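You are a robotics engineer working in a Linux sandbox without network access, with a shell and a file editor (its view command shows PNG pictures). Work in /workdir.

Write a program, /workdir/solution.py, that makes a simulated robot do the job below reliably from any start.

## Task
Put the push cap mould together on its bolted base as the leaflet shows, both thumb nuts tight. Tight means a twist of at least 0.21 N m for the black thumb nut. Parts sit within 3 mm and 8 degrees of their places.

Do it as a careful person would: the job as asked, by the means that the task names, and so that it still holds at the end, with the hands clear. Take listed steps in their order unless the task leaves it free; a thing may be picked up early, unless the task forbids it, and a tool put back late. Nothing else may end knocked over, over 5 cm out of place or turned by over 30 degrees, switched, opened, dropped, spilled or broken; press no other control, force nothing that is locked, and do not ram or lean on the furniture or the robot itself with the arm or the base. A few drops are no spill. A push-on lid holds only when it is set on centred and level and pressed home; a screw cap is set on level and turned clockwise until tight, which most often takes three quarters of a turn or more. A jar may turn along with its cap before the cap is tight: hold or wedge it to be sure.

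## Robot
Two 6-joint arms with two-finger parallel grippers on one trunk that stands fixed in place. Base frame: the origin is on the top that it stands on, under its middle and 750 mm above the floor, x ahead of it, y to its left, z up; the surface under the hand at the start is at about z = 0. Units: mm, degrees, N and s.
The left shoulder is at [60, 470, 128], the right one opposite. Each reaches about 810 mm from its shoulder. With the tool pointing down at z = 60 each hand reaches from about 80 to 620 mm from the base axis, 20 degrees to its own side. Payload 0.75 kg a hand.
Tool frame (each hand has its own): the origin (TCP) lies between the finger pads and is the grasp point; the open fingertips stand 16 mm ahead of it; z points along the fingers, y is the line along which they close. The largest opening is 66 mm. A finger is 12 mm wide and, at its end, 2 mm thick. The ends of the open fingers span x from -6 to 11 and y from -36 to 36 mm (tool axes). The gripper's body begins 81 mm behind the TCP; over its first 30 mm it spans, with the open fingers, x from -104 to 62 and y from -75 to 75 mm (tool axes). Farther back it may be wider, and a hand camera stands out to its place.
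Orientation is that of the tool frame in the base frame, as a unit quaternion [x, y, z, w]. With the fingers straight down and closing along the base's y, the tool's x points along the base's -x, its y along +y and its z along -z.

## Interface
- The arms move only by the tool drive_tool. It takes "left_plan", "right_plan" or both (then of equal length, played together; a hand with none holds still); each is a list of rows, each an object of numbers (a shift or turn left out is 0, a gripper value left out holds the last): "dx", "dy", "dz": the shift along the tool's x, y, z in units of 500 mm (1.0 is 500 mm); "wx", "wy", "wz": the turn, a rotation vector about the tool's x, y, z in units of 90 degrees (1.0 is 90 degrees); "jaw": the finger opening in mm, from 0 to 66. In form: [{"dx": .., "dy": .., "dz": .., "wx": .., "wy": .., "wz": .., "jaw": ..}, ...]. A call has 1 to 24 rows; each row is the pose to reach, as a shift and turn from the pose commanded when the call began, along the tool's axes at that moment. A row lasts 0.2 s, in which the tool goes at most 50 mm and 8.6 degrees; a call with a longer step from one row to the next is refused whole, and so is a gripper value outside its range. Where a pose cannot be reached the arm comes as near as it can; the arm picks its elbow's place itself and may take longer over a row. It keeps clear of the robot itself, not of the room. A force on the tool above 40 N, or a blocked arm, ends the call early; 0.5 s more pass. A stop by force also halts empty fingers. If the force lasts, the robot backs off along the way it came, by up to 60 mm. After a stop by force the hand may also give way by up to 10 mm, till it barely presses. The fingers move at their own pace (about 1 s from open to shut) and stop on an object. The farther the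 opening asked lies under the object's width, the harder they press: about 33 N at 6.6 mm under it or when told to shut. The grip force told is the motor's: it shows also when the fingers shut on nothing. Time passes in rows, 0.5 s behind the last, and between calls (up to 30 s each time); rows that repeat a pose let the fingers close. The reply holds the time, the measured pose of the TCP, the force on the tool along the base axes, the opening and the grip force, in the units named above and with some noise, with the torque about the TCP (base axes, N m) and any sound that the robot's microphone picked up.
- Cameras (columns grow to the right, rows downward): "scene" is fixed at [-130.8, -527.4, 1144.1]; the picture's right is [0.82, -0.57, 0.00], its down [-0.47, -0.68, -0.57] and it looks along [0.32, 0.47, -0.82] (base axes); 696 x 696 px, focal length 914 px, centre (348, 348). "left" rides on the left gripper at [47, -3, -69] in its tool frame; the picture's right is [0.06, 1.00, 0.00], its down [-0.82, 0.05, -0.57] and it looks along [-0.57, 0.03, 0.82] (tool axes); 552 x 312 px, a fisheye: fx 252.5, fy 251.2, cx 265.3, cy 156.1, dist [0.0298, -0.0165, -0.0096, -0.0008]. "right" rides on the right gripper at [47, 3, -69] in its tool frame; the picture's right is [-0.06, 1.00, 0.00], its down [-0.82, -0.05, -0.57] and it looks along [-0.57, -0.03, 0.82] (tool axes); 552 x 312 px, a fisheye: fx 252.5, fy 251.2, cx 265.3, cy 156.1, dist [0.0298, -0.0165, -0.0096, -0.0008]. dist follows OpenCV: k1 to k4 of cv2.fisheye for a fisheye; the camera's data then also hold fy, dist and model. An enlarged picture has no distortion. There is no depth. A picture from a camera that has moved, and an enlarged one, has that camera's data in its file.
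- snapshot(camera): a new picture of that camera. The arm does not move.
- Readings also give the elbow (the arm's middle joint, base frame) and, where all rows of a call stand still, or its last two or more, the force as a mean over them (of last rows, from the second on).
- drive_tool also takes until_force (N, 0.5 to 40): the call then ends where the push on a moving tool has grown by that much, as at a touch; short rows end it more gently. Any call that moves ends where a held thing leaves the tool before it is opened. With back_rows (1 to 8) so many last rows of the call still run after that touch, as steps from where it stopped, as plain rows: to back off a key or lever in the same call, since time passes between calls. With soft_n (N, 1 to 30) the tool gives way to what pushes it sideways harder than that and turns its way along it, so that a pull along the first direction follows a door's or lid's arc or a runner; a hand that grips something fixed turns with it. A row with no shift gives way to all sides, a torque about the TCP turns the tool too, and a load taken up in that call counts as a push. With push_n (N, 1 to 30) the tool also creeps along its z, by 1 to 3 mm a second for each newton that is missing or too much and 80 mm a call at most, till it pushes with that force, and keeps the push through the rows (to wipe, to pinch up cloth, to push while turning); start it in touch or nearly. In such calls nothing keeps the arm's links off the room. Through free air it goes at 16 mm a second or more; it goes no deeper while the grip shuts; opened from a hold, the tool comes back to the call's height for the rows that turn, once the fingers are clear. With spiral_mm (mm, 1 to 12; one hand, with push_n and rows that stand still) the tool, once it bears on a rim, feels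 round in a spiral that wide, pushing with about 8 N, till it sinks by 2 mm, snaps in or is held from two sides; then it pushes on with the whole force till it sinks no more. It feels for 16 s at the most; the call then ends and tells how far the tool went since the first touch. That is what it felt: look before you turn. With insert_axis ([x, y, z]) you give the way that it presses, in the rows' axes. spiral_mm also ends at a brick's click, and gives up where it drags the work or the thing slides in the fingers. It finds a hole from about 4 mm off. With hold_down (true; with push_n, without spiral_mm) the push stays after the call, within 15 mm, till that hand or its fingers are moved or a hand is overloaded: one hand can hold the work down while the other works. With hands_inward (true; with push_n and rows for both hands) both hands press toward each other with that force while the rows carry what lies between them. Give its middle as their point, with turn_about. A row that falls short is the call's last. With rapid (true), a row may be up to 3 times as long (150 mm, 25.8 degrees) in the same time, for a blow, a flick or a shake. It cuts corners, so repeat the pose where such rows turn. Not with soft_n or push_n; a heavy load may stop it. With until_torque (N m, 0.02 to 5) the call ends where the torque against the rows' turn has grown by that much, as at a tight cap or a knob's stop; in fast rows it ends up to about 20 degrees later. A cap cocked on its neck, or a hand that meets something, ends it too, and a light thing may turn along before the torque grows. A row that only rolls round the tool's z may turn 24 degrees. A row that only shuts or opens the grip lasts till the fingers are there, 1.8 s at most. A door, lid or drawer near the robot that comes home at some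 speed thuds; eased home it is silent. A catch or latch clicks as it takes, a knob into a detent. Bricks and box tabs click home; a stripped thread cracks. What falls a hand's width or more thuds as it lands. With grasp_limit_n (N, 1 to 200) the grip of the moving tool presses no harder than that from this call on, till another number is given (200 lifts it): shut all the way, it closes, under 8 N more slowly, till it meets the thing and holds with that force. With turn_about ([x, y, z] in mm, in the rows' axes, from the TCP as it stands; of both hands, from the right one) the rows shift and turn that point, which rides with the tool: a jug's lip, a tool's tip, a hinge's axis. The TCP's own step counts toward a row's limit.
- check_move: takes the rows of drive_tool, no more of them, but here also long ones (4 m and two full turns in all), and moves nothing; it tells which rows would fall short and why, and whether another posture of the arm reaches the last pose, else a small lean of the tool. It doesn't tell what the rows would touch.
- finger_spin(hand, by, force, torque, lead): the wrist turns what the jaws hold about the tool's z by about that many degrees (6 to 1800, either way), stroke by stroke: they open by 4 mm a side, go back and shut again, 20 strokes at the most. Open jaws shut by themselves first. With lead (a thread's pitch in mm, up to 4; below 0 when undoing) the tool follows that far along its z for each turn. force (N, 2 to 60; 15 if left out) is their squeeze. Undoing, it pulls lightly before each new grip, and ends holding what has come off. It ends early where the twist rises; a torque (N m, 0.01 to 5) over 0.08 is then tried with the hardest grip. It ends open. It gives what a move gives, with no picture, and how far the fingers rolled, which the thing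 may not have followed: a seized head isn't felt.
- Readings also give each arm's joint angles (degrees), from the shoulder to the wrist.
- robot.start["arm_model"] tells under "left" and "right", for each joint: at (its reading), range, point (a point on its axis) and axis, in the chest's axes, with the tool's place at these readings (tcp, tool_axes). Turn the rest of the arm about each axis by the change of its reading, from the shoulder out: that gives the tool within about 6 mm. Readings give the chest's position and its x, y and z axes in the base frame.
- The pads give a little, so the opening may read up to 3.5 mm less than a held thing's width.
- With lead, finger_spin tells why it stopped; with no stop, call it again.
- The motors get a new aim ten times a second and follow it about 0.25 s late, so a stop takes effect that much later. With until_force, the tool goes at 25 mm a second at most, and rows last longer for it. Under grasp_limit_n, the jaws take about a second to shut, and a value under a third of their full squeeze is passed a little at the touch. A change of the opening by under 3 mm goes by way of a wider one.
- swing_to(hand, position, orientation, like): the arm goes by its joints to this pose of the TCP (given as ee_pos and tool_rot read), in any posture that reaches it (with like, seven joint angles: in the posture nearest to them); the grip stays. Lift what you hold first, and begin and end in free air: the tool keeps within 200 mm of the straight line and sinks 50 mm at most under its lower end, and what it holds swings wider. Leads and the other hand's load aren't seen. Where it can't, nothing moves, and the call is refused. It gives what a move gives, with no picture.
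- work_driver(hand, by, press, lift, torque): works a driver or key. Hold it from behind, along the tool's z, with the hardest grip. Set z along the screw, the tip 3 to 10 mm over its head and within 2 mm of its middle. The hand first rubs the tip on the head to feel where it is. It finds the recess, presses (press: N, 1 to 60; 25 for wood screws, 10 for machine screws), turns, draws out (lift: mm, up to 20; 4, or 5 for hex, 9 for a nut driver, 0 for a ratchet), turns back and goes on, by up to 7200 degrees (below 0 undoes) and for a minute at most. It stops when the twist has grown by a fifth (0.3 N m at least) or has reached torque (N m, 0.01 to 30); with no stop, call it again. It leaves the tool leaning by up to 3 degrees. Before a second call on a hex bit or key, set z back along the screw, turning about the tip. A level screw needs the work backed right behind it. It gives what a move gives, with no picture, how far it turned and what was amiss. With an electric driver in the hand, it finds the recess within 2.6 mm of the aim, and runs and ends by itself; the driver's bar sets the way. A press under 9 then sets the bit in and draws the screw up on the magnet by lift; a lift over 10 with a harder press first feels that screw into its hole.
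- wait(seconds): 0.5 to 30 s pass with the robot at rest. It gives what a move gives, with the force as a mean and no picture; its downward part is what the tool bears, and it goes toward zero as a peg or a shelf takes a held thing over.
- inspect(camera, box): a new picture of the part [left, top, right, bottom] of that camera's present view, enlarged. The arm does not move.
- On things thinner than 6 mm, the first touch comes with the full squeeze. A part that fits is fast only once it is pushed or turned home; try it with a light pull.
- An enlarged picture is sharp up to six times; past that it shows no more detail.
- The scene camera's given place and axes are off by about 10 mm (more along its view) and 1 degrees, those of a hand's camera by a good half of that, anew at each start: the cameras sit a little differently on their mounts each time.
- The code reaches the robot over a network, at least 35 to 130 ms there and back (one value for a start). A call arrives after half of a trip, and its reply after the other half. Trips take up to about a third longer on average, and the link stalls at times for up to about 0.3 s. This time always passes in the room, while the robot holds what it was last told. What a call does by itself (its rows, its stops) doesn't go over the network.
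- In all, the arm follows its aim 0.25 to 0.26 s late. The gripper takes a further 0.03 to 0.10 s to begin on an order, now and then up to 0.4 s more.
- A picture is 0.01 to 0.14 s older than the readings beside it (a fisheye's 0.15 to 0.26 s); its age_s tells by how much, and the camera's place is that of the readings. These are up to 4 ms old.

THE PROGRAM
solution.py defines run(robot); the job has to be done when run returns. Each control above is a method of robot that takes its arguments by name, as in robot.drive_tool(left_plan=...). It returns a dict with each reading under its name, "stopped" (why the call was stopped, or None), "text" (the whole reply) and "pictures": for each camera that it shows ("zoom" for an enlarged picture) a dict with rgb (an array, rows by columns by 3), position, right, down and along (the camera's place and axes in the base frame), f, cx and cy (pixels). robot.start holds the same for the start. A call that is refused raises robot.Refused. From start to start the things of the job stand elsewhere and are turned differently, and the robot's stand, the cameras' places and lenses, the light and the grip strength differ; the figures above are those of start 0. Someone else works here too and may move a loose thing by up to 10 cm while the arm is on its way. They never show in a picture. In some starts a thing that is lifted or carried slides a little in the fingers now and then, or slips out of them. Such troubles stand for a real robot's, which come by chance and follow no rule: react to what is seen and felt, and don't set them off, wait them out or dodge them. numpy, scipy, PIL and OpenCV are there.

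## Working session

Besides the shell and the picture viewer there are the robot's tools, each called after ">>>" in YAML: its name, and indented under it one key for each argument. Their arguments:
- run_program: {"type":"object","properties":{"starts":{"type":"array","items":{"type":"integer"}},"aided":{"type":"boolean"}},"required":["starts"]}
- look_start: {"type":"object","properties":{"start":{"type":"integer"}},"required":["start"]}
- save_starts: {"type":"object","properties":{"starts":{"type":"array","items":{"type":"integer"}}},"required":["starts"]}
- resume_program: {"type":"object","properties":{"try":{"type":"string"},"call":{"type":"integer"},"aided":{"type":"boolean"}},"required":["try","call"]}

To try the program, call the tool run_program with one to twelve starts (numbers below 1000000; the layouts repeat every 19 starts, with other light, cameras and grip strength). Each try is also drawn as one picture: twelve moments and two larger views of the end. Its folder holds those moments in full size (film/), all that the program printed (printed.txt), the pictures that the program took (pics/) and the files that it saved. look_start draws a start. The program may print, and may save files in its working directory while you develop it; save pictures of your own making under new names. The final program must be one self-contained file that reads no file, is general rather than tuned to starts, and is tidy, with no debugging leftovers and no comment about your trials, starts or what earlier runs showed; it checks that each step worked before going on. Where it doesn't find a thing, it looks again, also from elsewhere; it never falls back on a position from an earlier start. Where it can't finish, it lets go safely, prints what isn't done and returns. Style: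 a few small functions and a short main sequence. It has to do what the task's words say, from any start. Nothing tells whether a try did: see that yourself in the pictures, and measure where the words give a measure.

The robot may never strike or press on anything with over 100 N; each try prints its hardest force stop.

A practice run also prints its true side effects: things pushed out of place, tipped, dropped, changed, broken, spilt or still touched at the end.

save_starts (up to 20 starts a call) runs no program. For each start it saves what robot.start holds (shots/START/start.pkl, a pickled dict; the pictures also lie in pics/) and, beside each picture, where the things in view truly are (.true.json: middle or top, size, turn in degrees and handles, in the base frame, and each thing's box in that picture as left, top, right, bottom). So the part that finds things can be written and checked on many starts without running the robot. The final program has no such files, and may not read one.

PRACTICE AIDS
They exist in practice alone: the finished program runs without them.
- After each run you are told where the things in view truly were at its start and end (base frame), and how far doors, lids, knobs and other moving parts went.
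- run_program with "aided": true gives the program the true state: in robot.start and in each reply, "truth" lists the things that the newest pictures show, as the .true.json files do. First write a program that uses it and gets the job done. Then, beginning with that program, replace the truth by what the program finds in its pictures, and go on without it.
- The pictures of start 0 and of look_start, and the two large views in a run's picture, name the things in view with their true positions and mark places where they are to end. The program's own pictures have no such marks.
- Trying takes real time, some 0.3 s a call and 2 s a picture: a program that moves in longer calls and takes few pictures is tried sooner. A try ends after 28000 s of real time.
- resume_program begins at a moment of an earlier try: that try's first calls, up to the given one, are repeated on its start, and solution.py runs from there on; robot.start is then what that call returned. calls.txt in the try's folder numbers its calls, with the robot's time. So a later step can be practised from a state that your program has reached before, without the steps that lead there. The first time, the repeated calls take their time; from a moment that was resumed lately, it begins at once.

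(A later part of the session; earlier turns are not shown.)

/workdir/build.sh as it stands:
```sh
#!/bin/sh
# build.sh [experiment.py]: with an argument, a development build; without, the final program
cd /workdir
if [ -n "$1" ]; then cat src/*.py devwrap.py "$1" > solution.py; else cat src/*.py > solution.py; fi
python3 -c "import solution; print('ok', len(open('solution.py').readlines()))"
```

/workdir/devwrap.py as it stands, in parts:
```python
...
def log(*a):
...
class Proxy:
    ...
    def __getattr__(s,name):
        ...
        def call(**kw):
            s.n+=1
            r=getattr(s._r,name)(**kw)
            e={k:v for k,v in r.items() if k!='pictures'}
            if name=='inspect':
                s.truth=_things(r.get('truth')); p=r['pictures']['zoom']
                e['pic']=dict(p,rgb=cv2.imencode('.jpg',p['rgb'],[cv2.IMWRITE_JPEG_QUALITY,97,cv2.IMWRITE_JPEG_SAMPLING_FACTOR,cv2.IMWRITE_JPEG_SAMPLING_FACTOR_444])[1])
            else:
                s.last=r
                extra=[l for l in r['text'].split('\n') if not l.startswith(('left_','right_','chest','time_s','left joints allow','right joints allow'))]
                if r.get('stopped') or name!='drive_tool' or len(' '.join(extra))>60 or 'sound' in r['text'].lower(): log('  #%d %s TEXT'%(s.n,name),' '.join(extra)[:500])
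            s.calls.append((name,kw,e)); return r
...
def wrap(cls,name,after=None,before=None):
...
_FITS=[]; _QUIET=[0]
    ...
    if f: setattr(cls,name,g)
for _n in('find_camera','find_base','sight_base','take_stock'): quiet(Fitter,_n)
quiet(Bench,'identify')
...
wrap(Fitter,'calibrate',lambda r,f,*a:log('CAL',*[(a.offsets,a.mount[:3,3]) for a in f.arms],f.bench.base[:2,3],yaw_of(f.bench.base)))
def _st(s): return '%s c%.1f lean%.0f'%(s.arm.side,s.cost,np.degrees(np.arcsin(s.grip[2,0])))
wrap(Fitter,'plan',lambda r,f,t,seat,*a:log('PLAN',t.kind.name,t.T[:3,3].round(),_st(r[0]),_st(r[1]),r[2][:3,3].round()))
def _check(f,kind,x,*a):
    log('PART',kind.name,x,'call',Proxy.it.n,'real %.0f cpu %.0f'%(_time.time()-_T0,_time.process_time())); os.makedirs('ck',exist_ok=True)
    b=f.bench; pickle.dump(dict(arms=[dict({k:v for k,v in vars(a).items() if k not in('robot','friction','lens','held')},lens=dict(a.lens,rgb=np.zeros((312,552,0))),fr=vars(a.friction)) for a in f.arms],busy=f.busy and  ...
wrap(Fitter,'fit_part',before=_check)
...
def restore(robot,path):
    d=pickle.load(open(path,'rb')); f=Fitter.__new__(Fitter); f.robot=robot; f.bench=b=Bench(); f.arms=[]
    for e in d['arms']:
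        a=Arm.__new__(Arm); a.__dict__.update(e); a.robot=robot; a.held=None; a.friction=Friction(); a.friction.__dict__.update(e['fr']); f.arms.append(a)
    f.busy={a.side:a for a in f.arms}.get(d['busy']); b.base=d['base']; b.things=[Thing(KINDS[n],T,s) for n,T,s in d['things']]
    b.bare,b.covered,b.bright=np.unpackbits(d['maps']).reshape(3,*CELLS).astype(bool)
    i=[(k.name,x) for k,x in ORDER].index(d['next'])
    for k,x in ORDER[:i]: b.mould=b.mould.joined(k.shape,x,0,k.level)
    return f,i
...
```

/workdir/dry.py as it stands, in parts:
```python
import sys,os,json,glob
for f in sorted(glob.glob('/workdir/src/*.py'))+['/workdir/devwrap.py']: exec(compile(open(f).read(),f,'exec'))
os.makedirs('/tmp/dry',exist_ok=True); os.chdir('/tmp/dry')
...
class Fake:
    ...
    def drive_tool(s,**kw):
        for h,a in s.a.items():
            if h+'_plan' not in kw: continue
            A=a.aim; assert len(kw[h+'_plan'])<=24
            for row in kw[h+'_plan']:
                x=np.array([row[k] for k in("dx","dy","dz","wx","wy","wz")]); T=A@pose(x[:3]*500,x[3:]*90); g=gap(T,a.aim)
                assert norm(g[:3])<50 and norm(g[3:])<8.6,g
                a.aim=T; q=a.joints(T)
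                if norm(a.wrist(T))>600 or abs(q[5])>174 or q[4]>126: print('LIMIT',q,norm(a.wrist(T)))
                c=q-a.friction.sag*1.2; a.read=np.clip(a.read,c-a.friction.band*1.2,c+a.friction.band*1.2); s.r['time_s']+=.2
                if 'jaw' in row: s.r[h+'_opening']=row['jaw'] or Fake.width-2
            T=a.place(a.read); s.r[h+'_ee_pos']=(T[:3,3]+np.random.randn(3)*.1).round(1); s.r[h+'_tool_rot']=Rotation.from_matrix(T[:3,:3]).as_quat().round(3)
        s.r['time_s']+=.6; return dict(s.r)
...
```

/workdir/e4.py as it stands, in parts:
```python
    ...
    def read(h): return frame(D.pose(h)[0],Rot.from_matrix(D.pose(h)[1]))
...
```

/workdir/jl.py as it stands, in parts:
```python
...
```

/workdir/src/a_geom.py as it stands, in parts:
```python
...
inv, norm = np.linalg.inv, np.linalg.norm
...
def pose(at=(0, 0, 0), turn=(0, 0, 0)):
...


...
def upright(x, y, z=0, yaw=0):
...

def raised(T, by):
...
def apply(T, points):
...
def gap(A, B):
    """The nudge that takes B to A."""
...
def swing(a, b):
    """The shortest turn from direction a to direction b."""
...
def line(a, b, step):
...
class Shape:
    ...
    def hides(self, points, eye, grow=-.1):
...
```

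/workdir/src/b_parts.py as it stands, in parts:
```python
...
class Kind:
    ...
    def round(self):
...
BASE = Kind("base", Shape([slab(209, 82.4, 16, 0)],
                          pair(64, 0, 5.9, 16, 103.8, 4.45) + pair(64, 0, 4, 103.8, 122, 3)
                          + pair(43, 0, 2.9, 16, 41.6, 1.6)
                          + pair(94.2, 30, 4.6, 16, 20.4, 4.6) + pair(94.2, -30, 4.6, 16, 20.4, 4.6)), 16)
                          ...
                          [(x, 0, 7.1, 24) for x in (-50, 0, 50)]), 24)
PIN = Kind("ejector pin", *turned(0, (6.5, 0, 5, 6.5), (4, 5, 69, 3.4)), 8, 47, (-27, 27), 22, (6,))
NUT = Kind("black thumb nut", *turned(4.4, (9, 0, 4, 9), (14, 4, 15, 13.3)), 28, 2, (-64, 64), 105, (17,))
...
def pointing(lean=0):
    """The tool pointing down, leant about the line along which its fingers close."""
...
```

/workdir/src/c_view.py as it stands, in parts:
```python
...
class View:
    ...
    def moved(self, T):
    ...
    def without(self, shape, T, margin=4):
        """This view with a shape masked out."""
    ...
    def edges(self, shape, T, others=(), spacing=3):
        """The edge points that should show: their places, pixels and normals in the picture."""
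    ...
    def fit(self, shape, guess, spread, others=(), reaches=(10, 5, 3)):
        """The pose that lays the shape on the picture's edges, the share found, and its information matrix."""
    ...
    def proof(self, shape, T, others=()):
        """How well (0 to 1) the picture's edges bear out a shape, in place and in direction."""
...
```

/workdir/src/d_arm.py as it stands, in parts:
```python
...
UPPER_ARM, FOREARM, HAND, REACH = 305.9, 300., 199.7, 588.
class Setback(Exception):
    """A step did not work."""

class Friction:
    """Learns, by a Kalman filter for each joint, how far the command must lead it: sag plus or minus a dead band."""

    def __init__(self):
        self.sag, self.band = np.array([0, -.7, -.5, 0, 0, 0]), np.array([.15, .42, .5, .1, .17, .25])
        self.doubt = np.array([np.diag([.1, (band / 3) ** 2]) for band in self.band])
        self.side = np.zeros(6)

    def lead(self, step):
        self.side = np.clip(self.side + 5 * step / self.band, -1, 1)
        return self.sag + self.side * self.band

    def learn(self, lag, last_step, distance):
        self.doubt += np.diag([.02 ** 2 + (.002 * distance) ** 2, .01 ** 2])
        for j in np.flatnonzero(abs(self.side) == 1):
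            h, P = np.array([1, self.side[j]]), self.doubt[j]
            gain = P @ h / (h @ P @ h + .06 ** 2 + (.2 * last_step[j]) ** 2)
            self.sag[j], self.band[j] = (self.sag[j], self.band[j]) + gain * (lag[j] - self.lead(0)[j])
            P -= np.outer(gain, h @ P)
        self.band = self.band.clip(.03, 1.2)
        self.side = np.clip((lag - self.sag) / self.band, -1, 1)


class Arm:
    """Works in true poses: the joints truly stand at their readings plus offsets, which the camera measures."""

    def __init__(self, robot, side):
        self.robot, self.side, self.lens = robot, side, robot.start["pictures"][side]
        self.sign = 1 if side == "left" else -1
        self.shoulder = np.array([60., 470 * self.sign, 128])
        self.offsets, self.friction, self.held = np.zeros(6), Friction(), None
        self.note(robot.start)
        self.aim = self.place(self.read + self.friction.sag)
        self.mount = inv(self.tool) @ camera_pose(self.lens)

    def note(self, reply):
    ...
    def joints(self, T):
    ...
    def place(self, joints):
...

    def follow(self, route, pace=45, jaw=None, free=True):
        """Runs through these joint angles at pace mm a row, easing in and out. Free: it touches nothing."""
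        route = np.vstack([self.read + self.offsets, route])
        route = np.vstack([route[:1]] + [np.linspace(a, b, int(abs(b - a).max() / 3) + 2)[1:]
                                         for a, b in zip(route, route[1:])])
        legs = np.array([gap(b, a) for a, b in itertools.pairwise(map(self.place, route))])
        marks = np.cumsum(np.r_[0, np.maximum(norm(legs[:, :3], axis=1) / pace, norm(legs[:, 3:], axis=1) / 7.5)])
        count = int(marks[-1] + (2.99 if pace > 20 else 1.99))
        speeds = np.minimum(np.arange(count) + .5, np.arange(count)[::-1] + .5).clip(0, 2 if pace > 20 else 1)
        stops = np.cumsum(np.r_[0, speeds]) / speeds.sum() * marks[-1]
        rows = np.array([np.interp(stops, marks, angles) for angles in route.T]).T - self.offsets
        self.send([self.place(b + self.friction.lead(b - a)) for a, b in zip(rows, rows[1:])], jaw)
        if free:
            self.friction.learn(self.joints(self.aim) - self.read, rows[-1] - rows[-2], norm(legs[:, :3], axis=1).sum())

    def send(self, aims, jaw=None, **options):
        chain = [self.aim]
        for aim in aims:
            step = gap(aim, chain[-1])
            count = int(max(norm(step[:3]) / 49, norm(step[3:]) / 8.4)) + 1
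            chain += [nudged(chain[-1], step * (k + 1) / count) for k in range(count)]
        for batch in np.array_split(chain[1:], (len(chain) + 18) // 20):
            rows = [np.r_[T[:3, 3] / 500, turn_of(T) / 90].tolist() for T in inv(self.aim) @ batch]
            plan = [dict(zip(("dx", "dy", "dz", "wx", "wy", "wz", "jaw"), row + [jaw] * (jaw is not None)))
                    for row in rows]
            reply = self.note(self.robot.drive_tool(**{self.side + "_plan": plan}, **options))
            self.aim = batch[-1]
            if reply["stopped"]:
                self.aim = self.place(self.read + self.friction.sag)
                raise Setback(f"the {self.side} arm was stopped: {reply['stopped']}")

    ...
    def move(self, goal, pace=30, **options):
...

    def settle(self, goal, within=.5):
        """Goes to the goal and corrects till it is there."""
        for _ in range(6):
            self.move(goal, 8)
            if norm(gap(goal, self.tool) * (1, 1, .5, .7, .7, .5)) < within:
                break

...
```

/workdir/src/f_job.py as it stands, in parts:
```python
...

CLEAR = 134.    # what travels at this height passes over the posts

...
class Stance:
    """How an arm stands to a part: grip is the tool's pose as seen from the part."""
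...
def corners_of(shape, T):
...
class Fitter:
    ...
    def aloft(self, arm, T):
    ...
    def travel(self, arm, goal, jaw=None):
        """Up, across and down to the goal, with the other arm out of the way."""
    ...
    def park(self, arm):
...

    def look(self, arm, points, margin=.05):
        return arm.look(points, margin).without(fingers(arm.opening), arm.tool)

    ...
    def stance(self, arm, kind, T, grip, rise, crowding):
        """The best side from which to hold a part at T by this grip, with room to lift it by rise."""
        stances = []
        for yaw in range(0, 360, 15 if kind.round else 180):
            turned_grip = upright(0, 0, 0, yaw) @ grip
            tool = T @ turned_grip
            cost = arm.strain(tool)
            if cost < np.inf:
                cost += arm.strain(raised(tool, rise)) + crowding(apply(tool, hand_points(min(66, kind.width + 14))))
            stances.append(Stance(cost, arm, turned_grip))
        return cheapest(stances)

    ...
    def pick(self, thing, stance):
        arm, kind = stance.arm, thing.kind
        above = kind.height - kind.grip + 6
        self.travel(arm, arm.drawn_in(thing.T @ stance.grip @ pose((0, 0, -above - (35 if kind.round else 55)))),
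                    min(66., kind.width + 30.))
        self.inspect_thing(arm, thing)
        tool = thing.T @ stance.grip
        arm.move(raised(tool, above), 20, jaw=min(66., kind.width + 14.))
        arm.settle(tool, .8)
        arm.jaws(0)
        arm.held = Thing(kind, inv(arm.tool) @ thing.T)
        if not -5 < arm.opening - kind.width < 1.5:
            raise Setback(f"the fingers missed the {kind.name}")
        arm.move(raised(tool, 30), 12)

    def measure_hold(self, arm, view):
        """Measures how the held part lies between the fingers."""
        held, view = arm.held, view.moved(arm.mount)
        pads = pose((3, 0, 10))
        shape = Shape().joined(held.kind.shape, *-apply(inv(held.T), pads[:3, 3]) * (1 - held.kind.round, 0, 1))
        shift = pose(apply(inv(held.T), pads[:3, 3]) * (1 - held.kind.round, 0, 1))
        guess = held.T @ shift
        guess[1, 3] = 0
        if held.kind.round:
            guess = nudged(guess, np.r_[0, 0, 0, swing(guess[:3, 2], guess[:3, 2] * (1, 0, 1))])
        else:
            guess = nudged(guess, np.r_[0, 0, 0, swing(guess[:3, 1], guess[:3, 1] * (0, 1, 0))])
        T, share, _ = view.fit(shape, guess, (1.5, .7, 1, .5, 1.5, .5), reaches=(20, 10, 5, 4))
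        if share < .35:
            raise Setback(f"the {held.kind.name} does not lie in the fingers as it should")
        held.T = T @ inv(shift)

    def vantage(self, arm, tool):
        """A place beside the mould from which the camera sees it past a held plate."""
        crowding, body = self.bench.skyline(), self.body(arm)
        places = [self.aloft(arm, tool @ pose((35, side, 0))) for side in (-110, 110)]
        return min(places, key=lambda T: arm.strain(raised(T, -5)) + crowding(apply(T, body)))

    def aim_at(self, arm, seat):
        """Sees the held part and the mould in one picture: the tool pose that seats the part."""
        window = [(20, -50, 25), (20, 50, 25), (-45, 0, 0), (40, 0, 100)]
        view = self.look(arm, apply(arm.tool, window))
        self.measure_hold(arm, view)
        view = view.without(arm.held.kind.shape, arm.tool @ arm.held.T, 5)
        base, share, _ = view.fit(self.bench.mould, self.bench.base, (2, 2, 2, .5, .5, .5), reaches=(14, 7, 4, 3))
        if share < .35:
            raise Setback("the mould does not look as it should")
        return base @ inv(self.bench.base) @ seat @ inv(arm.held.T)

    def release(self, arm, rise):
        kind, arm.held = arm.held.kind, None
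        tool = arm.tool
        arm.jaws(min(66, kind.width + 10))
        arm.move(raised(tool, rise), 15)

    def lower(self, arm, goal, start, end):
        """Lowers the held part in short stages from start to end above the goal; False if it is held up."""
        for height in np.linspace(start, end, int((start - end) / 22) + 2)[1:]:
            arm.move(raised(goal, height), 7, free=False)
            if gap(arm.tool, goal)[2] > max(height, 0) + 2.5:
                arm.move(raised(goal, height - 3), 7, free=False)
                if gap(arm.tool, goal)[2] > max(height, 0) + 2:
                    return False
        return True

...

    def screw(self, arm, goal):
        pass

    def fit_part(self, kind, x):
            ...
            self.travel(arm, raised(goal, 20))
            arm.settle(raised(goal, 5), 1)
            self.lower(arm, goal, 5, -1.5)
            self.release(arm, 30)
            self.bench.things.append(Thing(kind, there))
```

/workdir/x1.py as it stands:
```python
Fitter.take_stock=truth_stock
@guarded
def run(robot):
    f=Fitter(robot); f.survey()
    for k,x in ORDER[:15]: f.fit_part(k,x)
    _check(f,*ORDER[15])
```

```bash
cd /workdir && cat > x2.py <<'E'
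@guarded
def run(robot):
    f=Fitter(robot); a=f.arms[1]; f.park(f.arms[0]); rng=np.random.default_rng(0)
    f.travel(a,upright(305,-10,170,62)@pointing())
    A=a.aim
    a.send([raised(A,z) for z in(15,30,20,10,3,0,0,0)])
    def step(d,w): a.send([a.aim@pose(d,(0,0,r*w)) for r in(1,-1,0,0,0)])
    for k in range(12): step((.4,0,0),2.5)
    for k in range(12): step((.4,0,0),0)
    for k in range(12): step((.4,0,0),.7)
    for k in range(8): step((0,0,1),2.5)
E
./build.sh x2.py
```

```text
ok 1035
```

>>> run_program:
  starts: [7]
  aided: true

```text
start 7: the program ran to its end; ended at 78 s after 47 calls; force stops 0; side effects: none; picture: runs/013_start7/film.png
truly, at the start (base frame, mm): black ejector plate middle [151.0, 218.0, 6.0], turned 154.0 degrees; blue retainer plate middle [219.0, 382.0, 5.0], turned -148.0 degrees; silver core plate middle [439.0, 265.0, 8.0], turned 90.0 degrees; gold cavity plate middle [464.0, 11.0, 10.0], turned -82.0 degrees; ejector pin middle [480.0, -150.0, 39.0], turned -90.0 degrees; red buffer middle [470.0, 380.0, 11.0], turned 30.0 degrees; grey spacer middle [192.0, 41.0, 22.0], turned -179.0 degrees; copper core middle [222.0, -21.0, 11.0], turned 93.0 degrees; brass guide bush middle [207.0, -101.0, 13.0], turned -93.0 degrees; ejector pin middle [480.0, -200.0, 39.0], turned -90.0 degrees; red buffer middle [545.0, 313.0, 11.0], turned 21.0 degrees; grey spacer middle [458.0, -357.0, 22.0], turned 25.0 degrees; copper core middle [325.0, -168.0, 11.0], turned 91.0 degrees; brass guide bush middle [341.0, -271.0, 13.0], turned -56.0 degrees; steel sprue bush middle [394.0, -201.0, 16.0], turned 39.0 degrees; black thumb nut middle [368.0, 96.0, 8.0], turned -88.0 degrees
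truly, at the end (base frame, mm): black ejector plate middle [151.0, 218.0, 6.0], turned 154.0 degrees; blue retainer plate middle [219.0, 382.0, 5.0], turned -148.0 degrees; silver core plate middle [439.0, 265.0, 8.0], turned 90.0 degrees; gold cavity plate middle [464.0, 11.0, 10.0], turned -82.0 degrees; ejector pin middle [480.0, -150.0, 39.0], turned -90.0 degrees; red buffer middle [470.0, 380.0, 11.0], turned 30.0 degrees; grey spacer middle [192.0, 41.0, 22.0], turned -179.0 degrees; copper core middle [222.0, -21.0, 11.0], turned 93.0 degrees; brass guide bush middle [207.0, -101.0, 13.0], turned -93.0 degrees; ejector pin middle [480.0, -200.0, 39.0], turned -90.0 degrees; red buffer middle [545.0, 313.0, 11.0], turned 21.0 degrees; grey spacer middle [458.0, -357.0, 22.0], turned 25.0 degrees; copper core middle [325.0, -168.0, 11.0], turned 91.0 degrees; brass guide bush middle [341.0, -271.0, 13.0], turned -56.0 degrees; steel sprue bush middle [394.0, -201.0, 16.0], turned 39.0 degrees; black thumb nut middle [368.0, 96.0, 8.0], turned -88.0 degrees
```

```bash
cd /workdir && python3 t13.py 013_start7
```

```text
2 2.9 -1.2 9.2 | -0.0 1.4 0.8 | -0.2 -1.4 0.0 0.3 | 1.7 4.1 | -0 9 11
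3 0.1 -1.3 15.0 | 0.1 2.0 0.6 | -1.6 0.0 0.1 -0.2 | -1.6 -3.9 | 1 14 12
4 0.5 -1.2 18.7 | 0.0 1.9 -0.0 | -1.5 -0.8 0.0 0.5 | 0.0 -1.7 | 6 1 -12
5 0.4 -1.1 18.5 | 0.1 2.0 -0.3 | -1.6 -0.6 0.1 0.3 | 0.3 -1.5 | 7 -5 -13
6 0.0 -1.1 18.2 | 0.1 2.0 -0.3 | -1.8 -0.4 0.1 0.2 | 0.0 -2.0 | 8 -5 -10
7 0.1 -1.0 19.0 | 0.1 2.0 -0.1 | -1.7 -0.7 0.1 0.4 | -0.5 -3.5 | 6 9 -9
8 0.4 -0.4 18.5 | -0.1 2.1 -0.3 | -1.8 -0.5 -0.1 -0.0 | 0.2 -1.7 | 7 -5 -12
9 1.0 -0.3 18.8 | -0.0 2.4 -0.0 | -1.8 -0.4 -0.1 -0.2 | 1.4 0.0 | 8 -11 -12
10 1.9 -0.4 18.7 | -0.2 2.6 -0.2 | -1.9 -0.3 0.0 -0.5 | 2.2 1.9 | 11 -12 -16
11 0.6 -0.2 18.0 | -0.1 2.3 -0.4 | -1.9 -0.1 -0.1 -0.2 | 0.1 -2.3 | 6 14 -14
12 0.5 -0.2 17.7 | -0.1 2.4 -0.4 | -2.0 0.1 -0.1 -0.5 | 1.1 0.0 | 9 -12 -15
13 0.1 -0.3 18.3 | 0.0 2.3 -0.4 | -2.0 0.1 0.0 -0.4 | -1.2 -4.3 | 8 15 -14
14 -0.2 -0.3 18.1 | 0.0 2.3 -0.3 | -2.1 0.3 0.0 -0.5 | -1.0 -3.6 | 11 5 -13
15 -0.3 -0.0 18.3 | 0.0 1.9 -0.3 | -1.8 -0.4 0.0 0.2 | 0.1 -2.2 | 9 -11 -14
16 -0.5 -0.0 18.1 | -0.1 2.0 -0.3 | -1.9 -0.2 0.0 0.1 | 0.4 -1.7 | 5 -12 -16
17 -0.8 -0.1 17.8 | -0.1 2.0 -0.3 | -2.0 0.0 0.0 -0.0 | 0.1 -2.4 | 4 -12 -9
18 -1.2 -0.1 17.9 | -0.1 2.0 -0.3 | -2.0 0.1 0.0 -0.1 | -1.1 -3.9 | 3 -1 -12
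19 -0.2 -0.1 18.7 | -0.0 2.2 -0.2 | -1.9 -0.3 0.0 -0.0 | -1.2 -4.4 | 5 11 -11
20 -0.5 -0.1 18.6 | -0.0 2.2 -0.2 | -2.0 -0.2 0.0 0.0 | -1.0 -4.2 | 4 11 -14
21 -0.7 -0.0 18.3 | -0.0 2.2 -0.2 | -2.1 0.0 0.0 -0.1 | -1.1 -4.0 | 4 12 -11
22 0.4 0.1 18.5 | -0.0 2.2 -0.2 | -1.8 -0.4 0.0 0.0 | -0.7 -4.1 | 5 17 -14
23 0.1 0.0 18.3 | -0.0 2.2 -0.2 | -1.9 -0.3 0.0 -0.0 | -0.9 -4.1 | 7 9 -6
24 0.5 0.1 19.1 | -0.0 2.2 -0.2 | -1.7 -0.7 0.0 0.3 | -0.5 -3.3 | 6 3 -6
25 0.2 0.1 18.9 | -0.0 2.2 -0.2 | -1.7 -0.6 0.0 0.2 | -0.9 -4.1 | 5 8 -8
26 -0.1 0.1 18.7 | -0.0 2.2 -0.2 | -1.9 -0.4 0.0 0.1 | -0.8 -3.6 | 4 5 -9
27 -0.5 0.1 18.2 | -0.0 2.2 -0.2 | -2.0 -0.2 0.0 0.0 | -0.8 -3.6 | 5 1 -10
28 0.7 -0.0 18.1 | -0.0 2.2 -0.0 | -1.7 -0.7 0.0 0.1 | -1.1 -4.3 | 1 9 -6
29 0.4 -0.1 18.5 | 0.1 2.1 -0.0 | -1.7 -0.6 0.1 0.2 | -0.5 -3.5 | 4 3 -3
30 0.3 -0.1 18.2 | 0.1 2.1 -0.0 | -1.8 -0.4 0.1 -0.0 | 0.5 -0.7 | 9 -11 -3
31 -0.0 -0.1 18.5 | 0.1 2.1 -0.1 | -1.8 -0.3 0.1 -0.0 | 0.1 -2.9 | 6 1 -0
32 -0.4 -0.2 18.3 | 0.1 2.1 -0.0 | -1.9 -0.2 0.1 -0.1 | -0.6 -3.4 | 10 4 -7
33 0.1 -0.2 17.4 | 0.1 2.1 -0.1 | -1.7 -0.3 0.1 -0.1 | -1.5 -4.8 | 2 8 -10
34 0.4 0.8 17.7 | -0.1 2.3 -0.1 | -1.9 -0.2 -0.1 -0.2 | 1.5 -0.2 | -7 -10 3
35 0.1 0.7 17.7 | -0.1 2.3 -0.3 | -1.9 -0.1 -0.1 -0.2 | -1.5 -4.7 | 5 12 -5
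36 -0.6 0.5 18.2 | -0.1 2.1 -0.1 | -2.0 -0.1 -0.1 -0.1 | -1.1 -4.5 | 7 10 -7
37 -0.3 0.6 17.6 | -0.1 2.0 -0.1 | -1.8 -0.2 -0.1 0.0 | -0.8 -3.6 | 5 11 -8
38 0.2 0.5 18.1 | -0.1 2.1 -0.0 | -1.7 -0.6 -0.1 0.2 | -0.4 -3.4 | 8 -0 -4
39 -0.1 0.5 17.9 | -0.1 2.0 -0.0 | -1.8 -0.4 0.0 0.2 | -0.9 -3.5 | 3 13 -4
40 0.5 0.4 18.0 | 0.0 1.9 -0.3 | -1.6 -0.8 0.0 0.4 | -0.8 -3.5 | 10 6 -15
41 0.8 0.3 18.6 | 0.0 1.9 -0.3 | -1.5 -0.8 0.0 0.5 | -0.7 -4.2 | 8 15 -11
42 0.8 0.2 17.4 | 0.1 2.0 -0.3 | -1.5 -0.6 0.1 0.3 | -0.0 -2.0 | 7 2 -14
43 2.2 0.3 16.7 | 0.0 2.3 -0.5 | -1.5 -0.6 0.0 -0.2 | 1.8 1.6 | -0 -7 -12
44 0.7 0.5 17.0 | -0.0 1.8 -0.5 | -1.5 -0.8 0.0 0.4 | -0.7 -4.0 | 7 9 -14
45 1.5 0.1 16.0 | 0.0 2.1 -0.4 | -1.5 -0.5 0.0 -0.0 | 1.1 0.6 | 7 -13 -12
46 0.9 0.1 15.4 | 0.0 1.9 -0.4 | -1.5 -0.5 0.0 0.1 | -0.9 -2.8 | 10 12 -12
47 1.0 0.0 17.7 | 0.1 1.8 -0.3 | -1.4 -0.9 0.1 0.5 | -1.3 -4.5 | -3 17 -15
```

```bash
cd /workdir && cat > x2.py <<'E'
@guarded
def run(robot):
    f=Fitter(robot); a=f.arms[1]; f.park(f.arms[0]); rng=np.random.default_rng(0)
    f.travel(a,upright(305,-10,170,62)@pointing())
    A=a.aim
    a.send([raised(A,z) for z in(15,30,20,10,3,0,0,0)])
    def step(d,**k): a.send([a.aim@pose(d)]*3,**k)
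    for k in range(14): step((.4,0,0),soft_n=30)
    for k in range(12): step((.4,0,0),until_force=40)
    for k in range(12): step((.4,0,0),rapid=True)
    a.send([a.aim@pose((150,0,0))]*3)
    for k in range(12): step((.4,0,0))
E
./build.sh x2.py
```

```text
ok 1036
```

>>> run_program:
  starts: [7]
  aided: true

```text
start 7: the program ran to its end; ended at 69 s after 54 calls; force stops 0; side effects: none; picture: runs/014_start7/film.png
truly, at the start (base frame, mm): black ejector plate middle [151.0, 218.0, 6.0], turned 154.0 degrees; blue retainer plate middle [219.0, 382.0, 5.0], turned -148.0 degrees; silver core plate middle [439.0, 265.0, 8.0], turned 90.0 degrees; gold cavity plate middle [464.0, 11.0, 10.0], turned -82.0 degrees; ejector pin middle [480.0, -150.0, 39.0], turned -90.0 degrees; red buffer middle [470.0, 380.0, 11.0], turned 30.0 degrees; grey spacer middle [192.0, 41.0, 22.0], turned -179.0 degrees; copper core middle [222.0, -21.0, 11.0], turned 93.0 degrees; brass guide bush middle [207.0, -101.0, 13.0], turned -93.0 degrees; ejector pin middle [480.0, -200.0, 39.0], turned -90.0 degrees; red buffer middle [545.0, 313.0, 11.0], turned 21.0 degrees; grey spacer middle [458.0, -357.0, 22.0], turned 25.0 degrees; copper core middle [325.0, -168.0, 11.0], turned 91.0 degrees; brass guide bush middle [341.0, -271.0, 13.0], turned -56.0 degrees; steel sprue bush middle [394.0, -201.0, 16.0], turned 39.0 degrees; black thumb nut middle [368.0, 96.0, 8.0], turned -88.0 degrees
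truly, at the end (base frame, mm): black ejector plate middle [151.0, 218.0, 6.0], turned 154.0 degrees; blue retainer plate middle [219.0, 382.0, 5.0], turned -148.0 degrees; silver core plate middle [439.0, 265.0, 8.0], turned 90.0 degrees; gold cavity plate middle [464.0, 11.0, 10.0], turned -82.0 degrees; ejector pin middle [480.0, -150.0, 39.0], turned -90.0 degrees; red buffer middle [470.0, 380.0, 11.0], turned 30.0 degrees; grey spacer middle [192.0, 41.0, 22.0], turned -179.0 degrees; copper core middle [222.0, -21.0, 11.0], turned 93.0 degrees; brass guide bush middle [207.0, -101.0, 13.0], turned -93.0 degrees; ejector pin middle [480.0, -200.0, 39.0], turned -90.0 degrees; red buffer middle [545.0, 313.0, 11.0], turned 21.0 degrees; grey spacer middle [458.0, -357.0, 22.0], turned 25.0 degrees; copper core middle [325.0, -168.0, 11.0], turned 91.0 degrees; brass guide bush middle [341.0, -271.0, 13.0], turned -56.0 degrees; steel sprue bush middle [394.0, -201.0, 16.0], turned 39.0 degrees; black thumb nut middle [368.0, 96.0, 8.0], turned -88.0 degrees
```

```bash
cd /workdir && python3 t13.py 014_start7; grep TEXT runs/014_start7/log.txt | sed -n '5p;20p'
```

```text
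2 2.9 -1.2 9.2 | -0.0 1.4 0.8 | -0.2 -1.4 0.0 0.3 | 1.7 4.1 | -0 9 11
3 0.1 -1.3 15.0 | 0.1 2.0 0.6 | -1.6 0.0 0.1 -0.2 | -1.6 -3.9 | 1 14 12
4 -0.3 -1.2 15.0 | 0.1 2.0 0.6 | -1.7 0.2 0.1 -0.3 | -1.7 -3.8 | 2 10 10
5 -0.3 -1.2 16.0 | 0.1 2.1 0.6 | -1.8 0.2 0.1 -0.3 | -1.1 -4.0 | -3 13 12
6 0.2 -1.4 17.8 | 0.1 2.2 0.6 | -2.0 -0.0 0.1 -0.2 | -1.1 -4.3 | 4 16 10
7 -0.0 -1.3 17.7 | 0.1 2.2 0.6 | -2.0 0.2 0.1 -0.3 | -1.3 -4.3 | -3 11 15
8 -0.0 -1.1 18.5 | 0.1 2.2 0.5 | -2.0 0.0 0.1 -0.3 | -1.7 -4.9 | 1 10 12
9 -0.3 -1.0 18.4 | 0.1 2.2 0.5 | -2.1 0.2 0.1 -0.4 | -1.2 -4.3 | 2 8 7
10 -0.4 -0.9 18.7 | 0.1 2.2 0.5 | -2.2 0.2 0.1 -0.3 | -1.1 -4.5 | 0 13 11
11 -0.7 -0.9 18.2 | 0.1 2.2 0.5 | -2.2 0.3 0.1 -0.4 | -0.6 -3.9 | 3 2 6
12 -0.6 -0.9 18.7 | 0.1 2.2 0.5 | -2.2 0.4 0.1 -0.4 | -1.0 -4.4 | -2 12 10
13 -0.1 -0.8 18.8 | 0.1 2.2 0.5 | -2.0 -0.1 0.1 -0.2 | -0.7 -3.6 | -0 -3 11
14 -0.4 -0.8 18.6 | 0.1 2.2 0.5 | -2.0 0.0 0.1 -0.3 | -0.9 -3.6 | 2 -1 5
15 -0.6 -0.8 18.4 | 0.1 2.2 0.5 | -2.2 0.2 0.1 -0.4 | -0.4 -4.0 | 4 4 6
16 0.1 -0.7 18.2 | 0.1 2.2 0.5 | -1.9 -0.2 0.1 -0.1 | -1.2 -4.5 | 2 13 12
17 -0.2 -0.6 18.1 | 0.1 2.2 0.5 | -2.0 0.0 0.1 -0.2 | -0.8 -4.3 | -3 13 9
18 -0.3 -0.6 18.0 | 0.1 2.2 0.5 | -2.0 0.1 0.1 -0.3 | -1.5 -4.7 | -0 14 8
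19 -0.5 -0.6 17.9 | 0.1 2.2 0.4 | -2.0 0.2 0.1 -0.3 | -1.5 -4.5 | 5 10 8
20 -0.7 -0.7 18.0 | 0.1 2.2 0.4 | -2.1 0.2 0.1 -0.4 | -1.6 -4.8 | 0 11 11
21 -0.9 -0.7 17.8 | 0.1 2.2 0.4 | -2.2 0.3 0.1 -0.5 | -0.4 -4.1 | 5 9 5
22 0.2 -0.5 17.5 | 0.1 2.2 0.4 | -1.9 0.0 0.1 -0.4 | -1.3 -4.4 | 2 13 4
23 -0.1 -0.5 17.3 | 0.1 2.2 0.4 | -2.0 0.2 0.1 -0.4 | -0.8 -3.9 | 1 13 7
24 -0.1 -0.6 18.4 | 0.1 2.2 0.4 | -2.0 0.0 0.1 -0.2 | -1.3 -4.7 | 1 12 4
25 -0.3 -0.5 18.3 | 0.1 2.2 0.4 | -2.1 0.1 0.1 -0.3 | -1.0 -4.2 | 1 14 3
26 -0.3 -0.5 18.3 | 0.1 2.2 0.4 | -2.1 0.1 0.1 -0.4 | -1.3 -4.5 | 3 14 2
27 -0.6 -0.3 18.0 | 0.1 2.2 0.4 | -2.1 0.1 0.1 -0.4 | -1.1 -4.6 | 2 13 7
28 0.4 -0.4 17.5 | 0.1 2.2 0.4 | -1.8 -0.3 0.1 -0.3 | -0.6 -3.2 | 2 3 13
29 0.2 -0.2 18.2 | 0.1 2.2 0.4 | -1.9 -0.2 0.1 -0.1 | -1.6 -4.6 | 0 14 6
30 -0.2 -0.2 18.1 | 0.1 2.2 0.4 | -2.0 -0.1 0.1 -0.2 | -0.7 -3.7 | -2 5 7
31 -0.5 -0.1 18.0 | 0.1 2.2 0.4 | -2.1 0.1 0.1 -0.3 | -1.0 -3.8 | 3 5 8
32 -0.5 -0.1 17.7 | 0.1 2.2 0.4 | -2.1 0.2 0.1 -0.4 | -1.0 -4.3 | 2 7 5
33 -0.2 -0.2 17.6 | 0.2 2.1 0.4 | -1.9 -0.0 0.1 -0.2 | -1.4 -4.5 | -0 15 10
34 -0.6 -0.1 17.5 | 0.2 2.1 0.4 | -2.1 0.1 0.1 -0.2 | -1.1 -4.2 | -0 10 8
35 -0.9 -0.2 17.4 | 0.1 2.1 0.3 | -2.1 0.3 0.1 -0.3 | -0.9 -3.7 | 3 14 2
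36 -0.0 -0.3 17.9 | 0.1 2.1 0.3 | -1.9 -0.1 0.1 -0.1 | -1.5 -4.5 | 1 15 6
37 -0.3 -0.3 17.8 | 0.1 2.1 0.3 | -2.0 0.1 0.1 -0.2 | -0.5 -3.7 | 3 12 7
38 0.5 -0.1 18.0 | 0.1 2.2 0.3 | -1.8 -0.4 0.1 -0.1 | -0.6 -3.2 | 3 -3 5
39 0.2 -0.1 17.8 | 0.1 2.2 0.3 | -1.9 -0.3 0.1 -0.1 | -0.2 -2.9 | 1 -4 6
40 -0.1 -0.2 17.6 | 0.1 2.1 0.3 | -1.9 -0.1 0.1 -0.2 | -0.2 -2.9 | 3 -3 2
41 -0.4 -0.1 17.5 | 0.1 2.1 0.3 | -2.0 0.1 0.1 -0.3 | -0.3 -2.8 | -1 -3 5
42 2.6 0.8 6.9 | 0.2 1.5 0.3 | -0.7 -0.5 0.1 -0.3 | -0.2 -3.0 | 0 12 4
43 2.4 0.9 7.0 | 0.2 1.5 0.3 | -0.8 -0.4 0.1 -0.3 | -0.3 -3.0 | 4 12 4
44 2.1 0.8 7.0 | 0.2 1.5 0.3 | -0.9 -0.4 0.1 -0.4 | -0.3 -2.9 | 4 12 5
45 1.6 0.9 7.0 | 0.2 1.5 0.3 | -0.9 -0.3 0.1 -0.3 | -0.2 -2.0 | -0 12 7
46 1.3 0.8 7.0 | 0.2 1.5 0.3 | -0.9 -0.2 0.1 -0.3 | -0.1 -1.7 | -3 13 9
47 1.0 0.8 7.1 | 0.2 1.5 0.3 | -1.0 -0.1 0.1 -0.3 | -0.8 -3.2 | 5 13 11
48 0.7 0.8 7.0 | 0.2 1.5 0.3 | -1.1 -0.1 0.1 -0.2 | 0.0 -2.5 | 1 9 12
49 0.4 0.8 7.0 | 0.2 1.5 0.3 | -1.1 -0.0 0.1 -0.2 | -0.3 -2.9 | 2 14 11
50 0.9 0.9 8.0 | 0.2 1.5 0.3 | -1.1 -0.2 0.1 -0.2 | -0.4 -2.9 | 2 14 9
51 0.6 0.8 8.0 | 0.2 1.5 0.3 | -1.2 -0.2 0.1 -0.2 | 0.2 -2.1 | 4 -9 8
52 0.5 0.8 8.3 | 0.2 1.5 0.3 | -1.3 -0.1 0.1 -0.2 | -0.1 -2.9 | 4 13 9
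53 0.1 0.8 8.3 | 0.2 1.5 0.3 | -1.2 -0.1 0.1 -0.2 | -0.2 -2.5 | 3 -3 11
54 0.4 0.7 8.0 | 0.2 1.5 0.3 | -1.2 -0.1 0.1 -0.1 | 0.0 -2.7 | 1 17 9
```

```bash
cd /workdir && python3 - <<'E'
import re
s=open('src/d_arm.py').read()
a=s.index('class Friction:'); b=s.index('class Arm:')
s=s[:a]+s[b:]
s=s.replace("""        self.offsets, self.friction, self.held = np.zeros(6), Friction(), None
        self.note(robot.start)
        self.aim = self.place(self.read + self.friction.sag)
""","""        self.offsets, self.held = np.zeros(6), None
        self.slack, self.heading = np.array([.25, .55, .33, .07, .13, .42]), np.zeros(6)
        self.note(robot.start)
        self.aim = self.place(self.read + self.lead(self.read))
""")
s=s.replace('''    def follow(self, route, pace=45, jaw=None, free=True):
        """Runs through these joint angles at pace mm a row, easing in and out. Free: it touches nothing."""
''','''    def lead(self, joints):
        """How far the command must run ahead of the joints, against their load and their friction."""
        load = np.dot(np.sin(np.radians(np.cumsum(joints[1:3]))), (UPPER_ARM, FOREARM)) / 400 - 1
        sag = np.array([0, -.8 - 1.35 * load, -.5 - .3 * load, 0, 0, 0])
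        return sag + self.heading * self.slack * (1, 1 + .55 * load, 1 + .3 * load, 1, 1, 1)

    def follow(self, route, pace=45, jaw=None):
        """Runs through these joint angles at pace mm a row, easing in and out."""
''')
a=s.index('        self.send([self.place(b + self.friction'); b=s.index('    def send(')
s=s[:a]+'''        bias, before, aims = self.joints(self.aim) - self.read - self.lead(self.read), self.heading, []
        for a, b in itertools.pairwise(rows):
            self.heading = np.clip(self.heading + 5 * (b - a) / self.slack, -1, 1)
            aims.append(self.place(b + bias + self.lead(b)))
        self.send(aims + 2 * aims[-1:], jaw)
        if pace > 20:
            self.slack *= np.exp(.05 * (self.heading - before) * ((rows[-1] - self.read) / self.slack).clip(-1, 1))

'''+s[b:]
s=s.replace("""                self.aim = self.place(self.read + self.friction.sag)
""","""                self.heading = np.zeros(6)
                self.aim = self.place(self.read + self.lead(self.read))
""")
a=s.index('    def settle('); b=s.index('    def look(')
s=s[:a]+'''    def settle(self, goal, jaw=None):
        """Goes to the goal and corrects till it is roughly there."""
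        for _ in range(3):
            self.move(goal, 15, jaw=jaw)
            if norm(gap(goal, self.tool) / (1.8, 1.8, 4, .7, .7, 1.2)) < 1:
                break

    def creep(self, goal, tip=(0, 0, 10), within=.45, yaw_within=2.):
        """Brings the tip to its place by turning the wrist and by sinking, so that no heavy joint turns back."""
        for _ in range(7):
            tool, there = self.tool, apply(goal, tip)
            miss, yaw = there - apply(tool, tip), gap(goal, tool)[5]
            if norm(miss[:2]) < within and miss[2] > -1 and abs(yaw) < yaw_within:
                break
            wrist = self.wrist(tool) + self.shoulder
            now, wanted = apply(tool, tip) - wrist, there - wrist
            wanted[2] = -np.sqrt(now @ now - wanted[:2] @ wanted[:2])
            tool = pose(wrist, swing(now, wanted)) @ pose(-wrist) @ tool @ upright(0, 0, 0, -yaw * (abs(yaw) > yaw_within))
            sink = max(0, apply(tool, tip)[2] - there[2])
            self.move(raised(tool, min(.3 * sink, 4) * (sink > 4) - sink), 8)

    def jaws(self, opening):
        self.send([self.aim], float(opening))

'''+s[b:]
open('src/d_arm.py','w').write(s)

s=open('src/b_parts.py').read()
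s=s.replace("(4, 5, 69, 3.4)","(4, 5, 69.6, 2.9)")
open('src/b_parts.py','w').write(s)

s=open('src/f_job.py').read()
s=s.replace("CLEAR = 134. ","CLEAR = 138. ")
s=s.replace("""            stances.append(Stance(cost, arm, turned_grip))
""","""                axis = apply(inv(self.bench.base) @ T, line((0, 0, 20), (0, 0, 20 + kind.height), 3)[:, :3])
                eye = apply(inv(self.bench.base) @ raised(tool, 20), arm.mount[:3, 3])
                cost += 3 * BASE.shape.hides(axis, eye, 6).mean() * (kind is PIN or T[2, 3] < 10)
            stances.append(Stance(cost, arm, turned_grip))
""")
s=s.replace("""        arm.move(raised(tool, above), 20, jaw=min(66., kind.width + 14.))
        arm.settle(tool, .8)
""","""        arm.settle(raised(tool, above), min(66., kind.width + 14.))
        arm.creep(tool, within=1)
""")
s=s.replace("""        held, view = arm.held, view.moved(arm.mount)
""","""        held, view, others = arm.held, view.moved(arm.mount), [(self.bench.mould, inv(arm.tool) @ self.bench.base)]
""")
s=s.replace("(1.5, .7, 1, .5, 1.5, .5), reaches=(20, 10, 5, 4))","(1.5, .7, 1, .5, 1.5, .5), others, (20, 10, 5, 4))")
s=s.replace("for side in (-110, 110)]","for side in (-125, 125)]")
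a=s.index('    def aim_at('); b=s.index('    def release(')
s=s[:a]+'''    def locate_mould(self, view):
        """Where the mould stands as this view has it."""
        guesses = [self.bench.base @ pose((x, y, 0)) for x in (-2.5, 0, 2.5) for y in (-2.5, 0, 2.5)]
        fits = [view.fit(self.bench.mould, T, (2, 2, 2, .5, .5, .5), reaches=(14, 7, 4, 3)) for T in guesses]
        base, share, _ = max(fits, key=lambda fit: fit[1] - norm(gap(fit[0], self.bench.base)[:3]) / 200)
        if share < .35:
            raise Setback("the mould does not look as it should")
        return view.fit(self.bench.mould, base, (2, 2, 2, .5, .5, .5), reaches=(3,))[0]

    def aim_at(self, arm, seat):
        """Looks at the held part and at the mould from one place: the tool pose that seats the part."""
        view = self.look(arm, apply(arm.tool, [(20, -50, 25), (20, 50, 25), (-45, 0, 0), (45, 0, 100)]))
        self.measure_hold(arm, view)
        if not arm.held.kind.round:
            view = self.look(arm, corners_of(BASE.shape, self.bench.base))
        base = self.locate_mould(view.without(arm.held.kind.shape, arm.tool @ arm.held.T, 5))
        return base @ inv(self.bench.base) @ seat @ inv(arm.held.T)

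'''+s[b:]
a=s.index('    def lower('); b=s.index('    def screw(')
s=s[:a]+'''    def lower(self, arm, goal, height):
        """Lowers the held part to this height above the goal, rocking it where it is held up; False if it stays so."""
        for extra, rocking in ((0, 0), (2, 0), (0, 1.5), (0, 3)):
            left = gap(arm.tool, goal)[2] - height
            if left < 1 + rocking / 2:
                return True
            if rocking:
                turns = np.linspace(0, 4 * np.pi, 17)
                radii = rocking * np.sin(turns / 4) ** .5
                arm.send([pose((r * np.cos(a), r * np.sin(a), 0)) @ arm.aim for r, a in zip(radii, turns)] + [arm.aim])
            else:
                arm.move(raised(arm.tool, -min(left + extra, 5 if extra else 30)), 7)
        return gap(arm.tool, goal)[2] - height < 2.5

    def insert(self, arm, seat):
        kind = arm.held.kind
        tool, first = seat @ inv(arm.held.T), kind.entries[0]
        self.travel(arm, raised(tool, first + 12) if kind.round else self.vantage(arm, tool))
        goal = self.aim_at(arm, seat)
        if not kind.round:
            arm.move(self.aloft(arm, goal))
        arm.settle(raised(goal, first + 9))
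        arm.creep(raised(goal, first + 1), arm.held.T[:3, 3], yaw_within=2 if kind.round else .35)
        if kind is NUT:
            return self.screw(arm, goal)
        stages = [first] + [entry - 6 for entry in kind.entries if entry > 8] + [0]
        heights = [h for a, b in itertools.pairwise(stages) for h in np.linspace(a, b, int((a - b) / 18) + 2)[1:]]
        if not all(self.lower(arm, goal, height) for height in heights):
            raise Setback(f"the {kind.name} does not go in")
        arm.move(raised(arm.tool, -3), 7)
        self.release(arm, 45)

'''+s[b:]
s=s.replace("""            arm.settle(raised(goal, 5), 1)
            self.lower(arm, goal, 5, -1.5)
""","""            arm.settle(raised(goal, 10))
            arm.creep(raised(goal, 1), within=3)
            arm.move(raised(arm.tool, -4), 7)
""")
open('src/f_job.py','w').write(s)

s=open('devwrap.py').read()
s=s.replace(",fr=vars(a.friction))",")").replace(" a.friction=Friction(); a.friction.__dict__.update(e['fr']);","")
s=s.replace("""                if r.get('stopped') or name!='drive_tool' or len(' '.join(extra))>60 or 'sound' in r['text'].lower(): log(""","""                extra=[l for l in extra if 'joints allow' not in l and l.strip()]
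                if extra: log(""")
s=s.replace("def _st(s):","""wrap(Arm,'creep',lambda r,a,goal,tip=(0,0,10),*x,**k:log('  crept',apply(a.tool,tip)-apply(goal,tip),gap(a.tool,goal)[3:]))
wrap(Fitter,'lower',lambda r,f,a,goal,h:log('  lower',round(h,1),r,apply(a.tool,a.held.T[:3,3])-apply(goal,a.held.T[:3,3])-(0,0,h),gap(a.tool,goal)[3:]))
def _st(s):""")
s=s.replace("for _n in('find_camera',","wrap(Fitter,'locate_mould',lambda r,f,v,*a:(log('    mould %.2f'%v.proof(f.bench.mould,r),gap(r,f.bench.base)),_FITS.append((v.n,v.edges(f.bench.mould,r)[1:],0))))\nfor _n in('locate_mould','find_camera',")
s=s.replace("'real %.0f cpu %.0f'%(_time.time()-_T0,_time.process_time())); os.makedirs","'real %.0f cpu %.0f'%(_time.time()-_T0,_time.process_time()),*[a.slack for a in f.arms]); os.makedirs")
open('devwrap.py','w').write(s)
s=open('dry.py').read()
s=s.replace("c=q-a.friction.sag*1.2; a.read=np.clip(a.read,c-a.friction.band*1.2,c+a.friction.band*1.2)","c=q-a.lead(q)*1.2; a.read=np.clip(a.read,c-a.slack*1.2,c+a.slack*1.2)")
open('dry.py','w').write(s)
E
python3 dry.py 2 11 && ./build.sh x1.py
```

```text
S 2 pla l0 0.7/0.6 ; pin r-12 0.2/1.4 ; pin r-28 1.3/0.9 ; pla l0 0.8/0.6 ; buf l0 0.0/0.1 ; buf l12 0.2/0.2 ; spa r0 0.0/0.3 ; spa l0 0.0/0.0 ; pla l0 0.0/0.1 ; cor r-12 0.2/0.2 ; cor r-20 0.6/0.7 ; pla l-20 1.7/0.7 ; bus r-12 0.2/0.2 ; bus l0 0.0/0.0 ; bus r-12 0.2/0.7 ; nut l0 0.1/0.7 ; calls 377 t 604 cpu 8

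S 11 pla l0 0.5/0.6 ; pin r20 1.1/2.4 ; pin r-36 2.1/1.9 ; pla l0 0.6/0.6 ; buf l0 0.0/0.1 ; buf l12 0.2/0.2 ; spa r-20 1.4/0.4 ; spa l-12 0.3/0.2 ; pla l0 0.4/0.1 ; cor r-20 0.7/0.6 ; cor l-12 0.2/0.2 ; pla l0 0.1/0.1 ; bus l0 0.0/0.0 ; bus l0 0.0/0.0 ; bus r0 0.0/0.0 >; bus l0 0.0/0.0 ; nut r0 0.0/0.0 >; nut l0 0.0/0.0 ; calls 405 t 655 cpu 17
ok 1050
```

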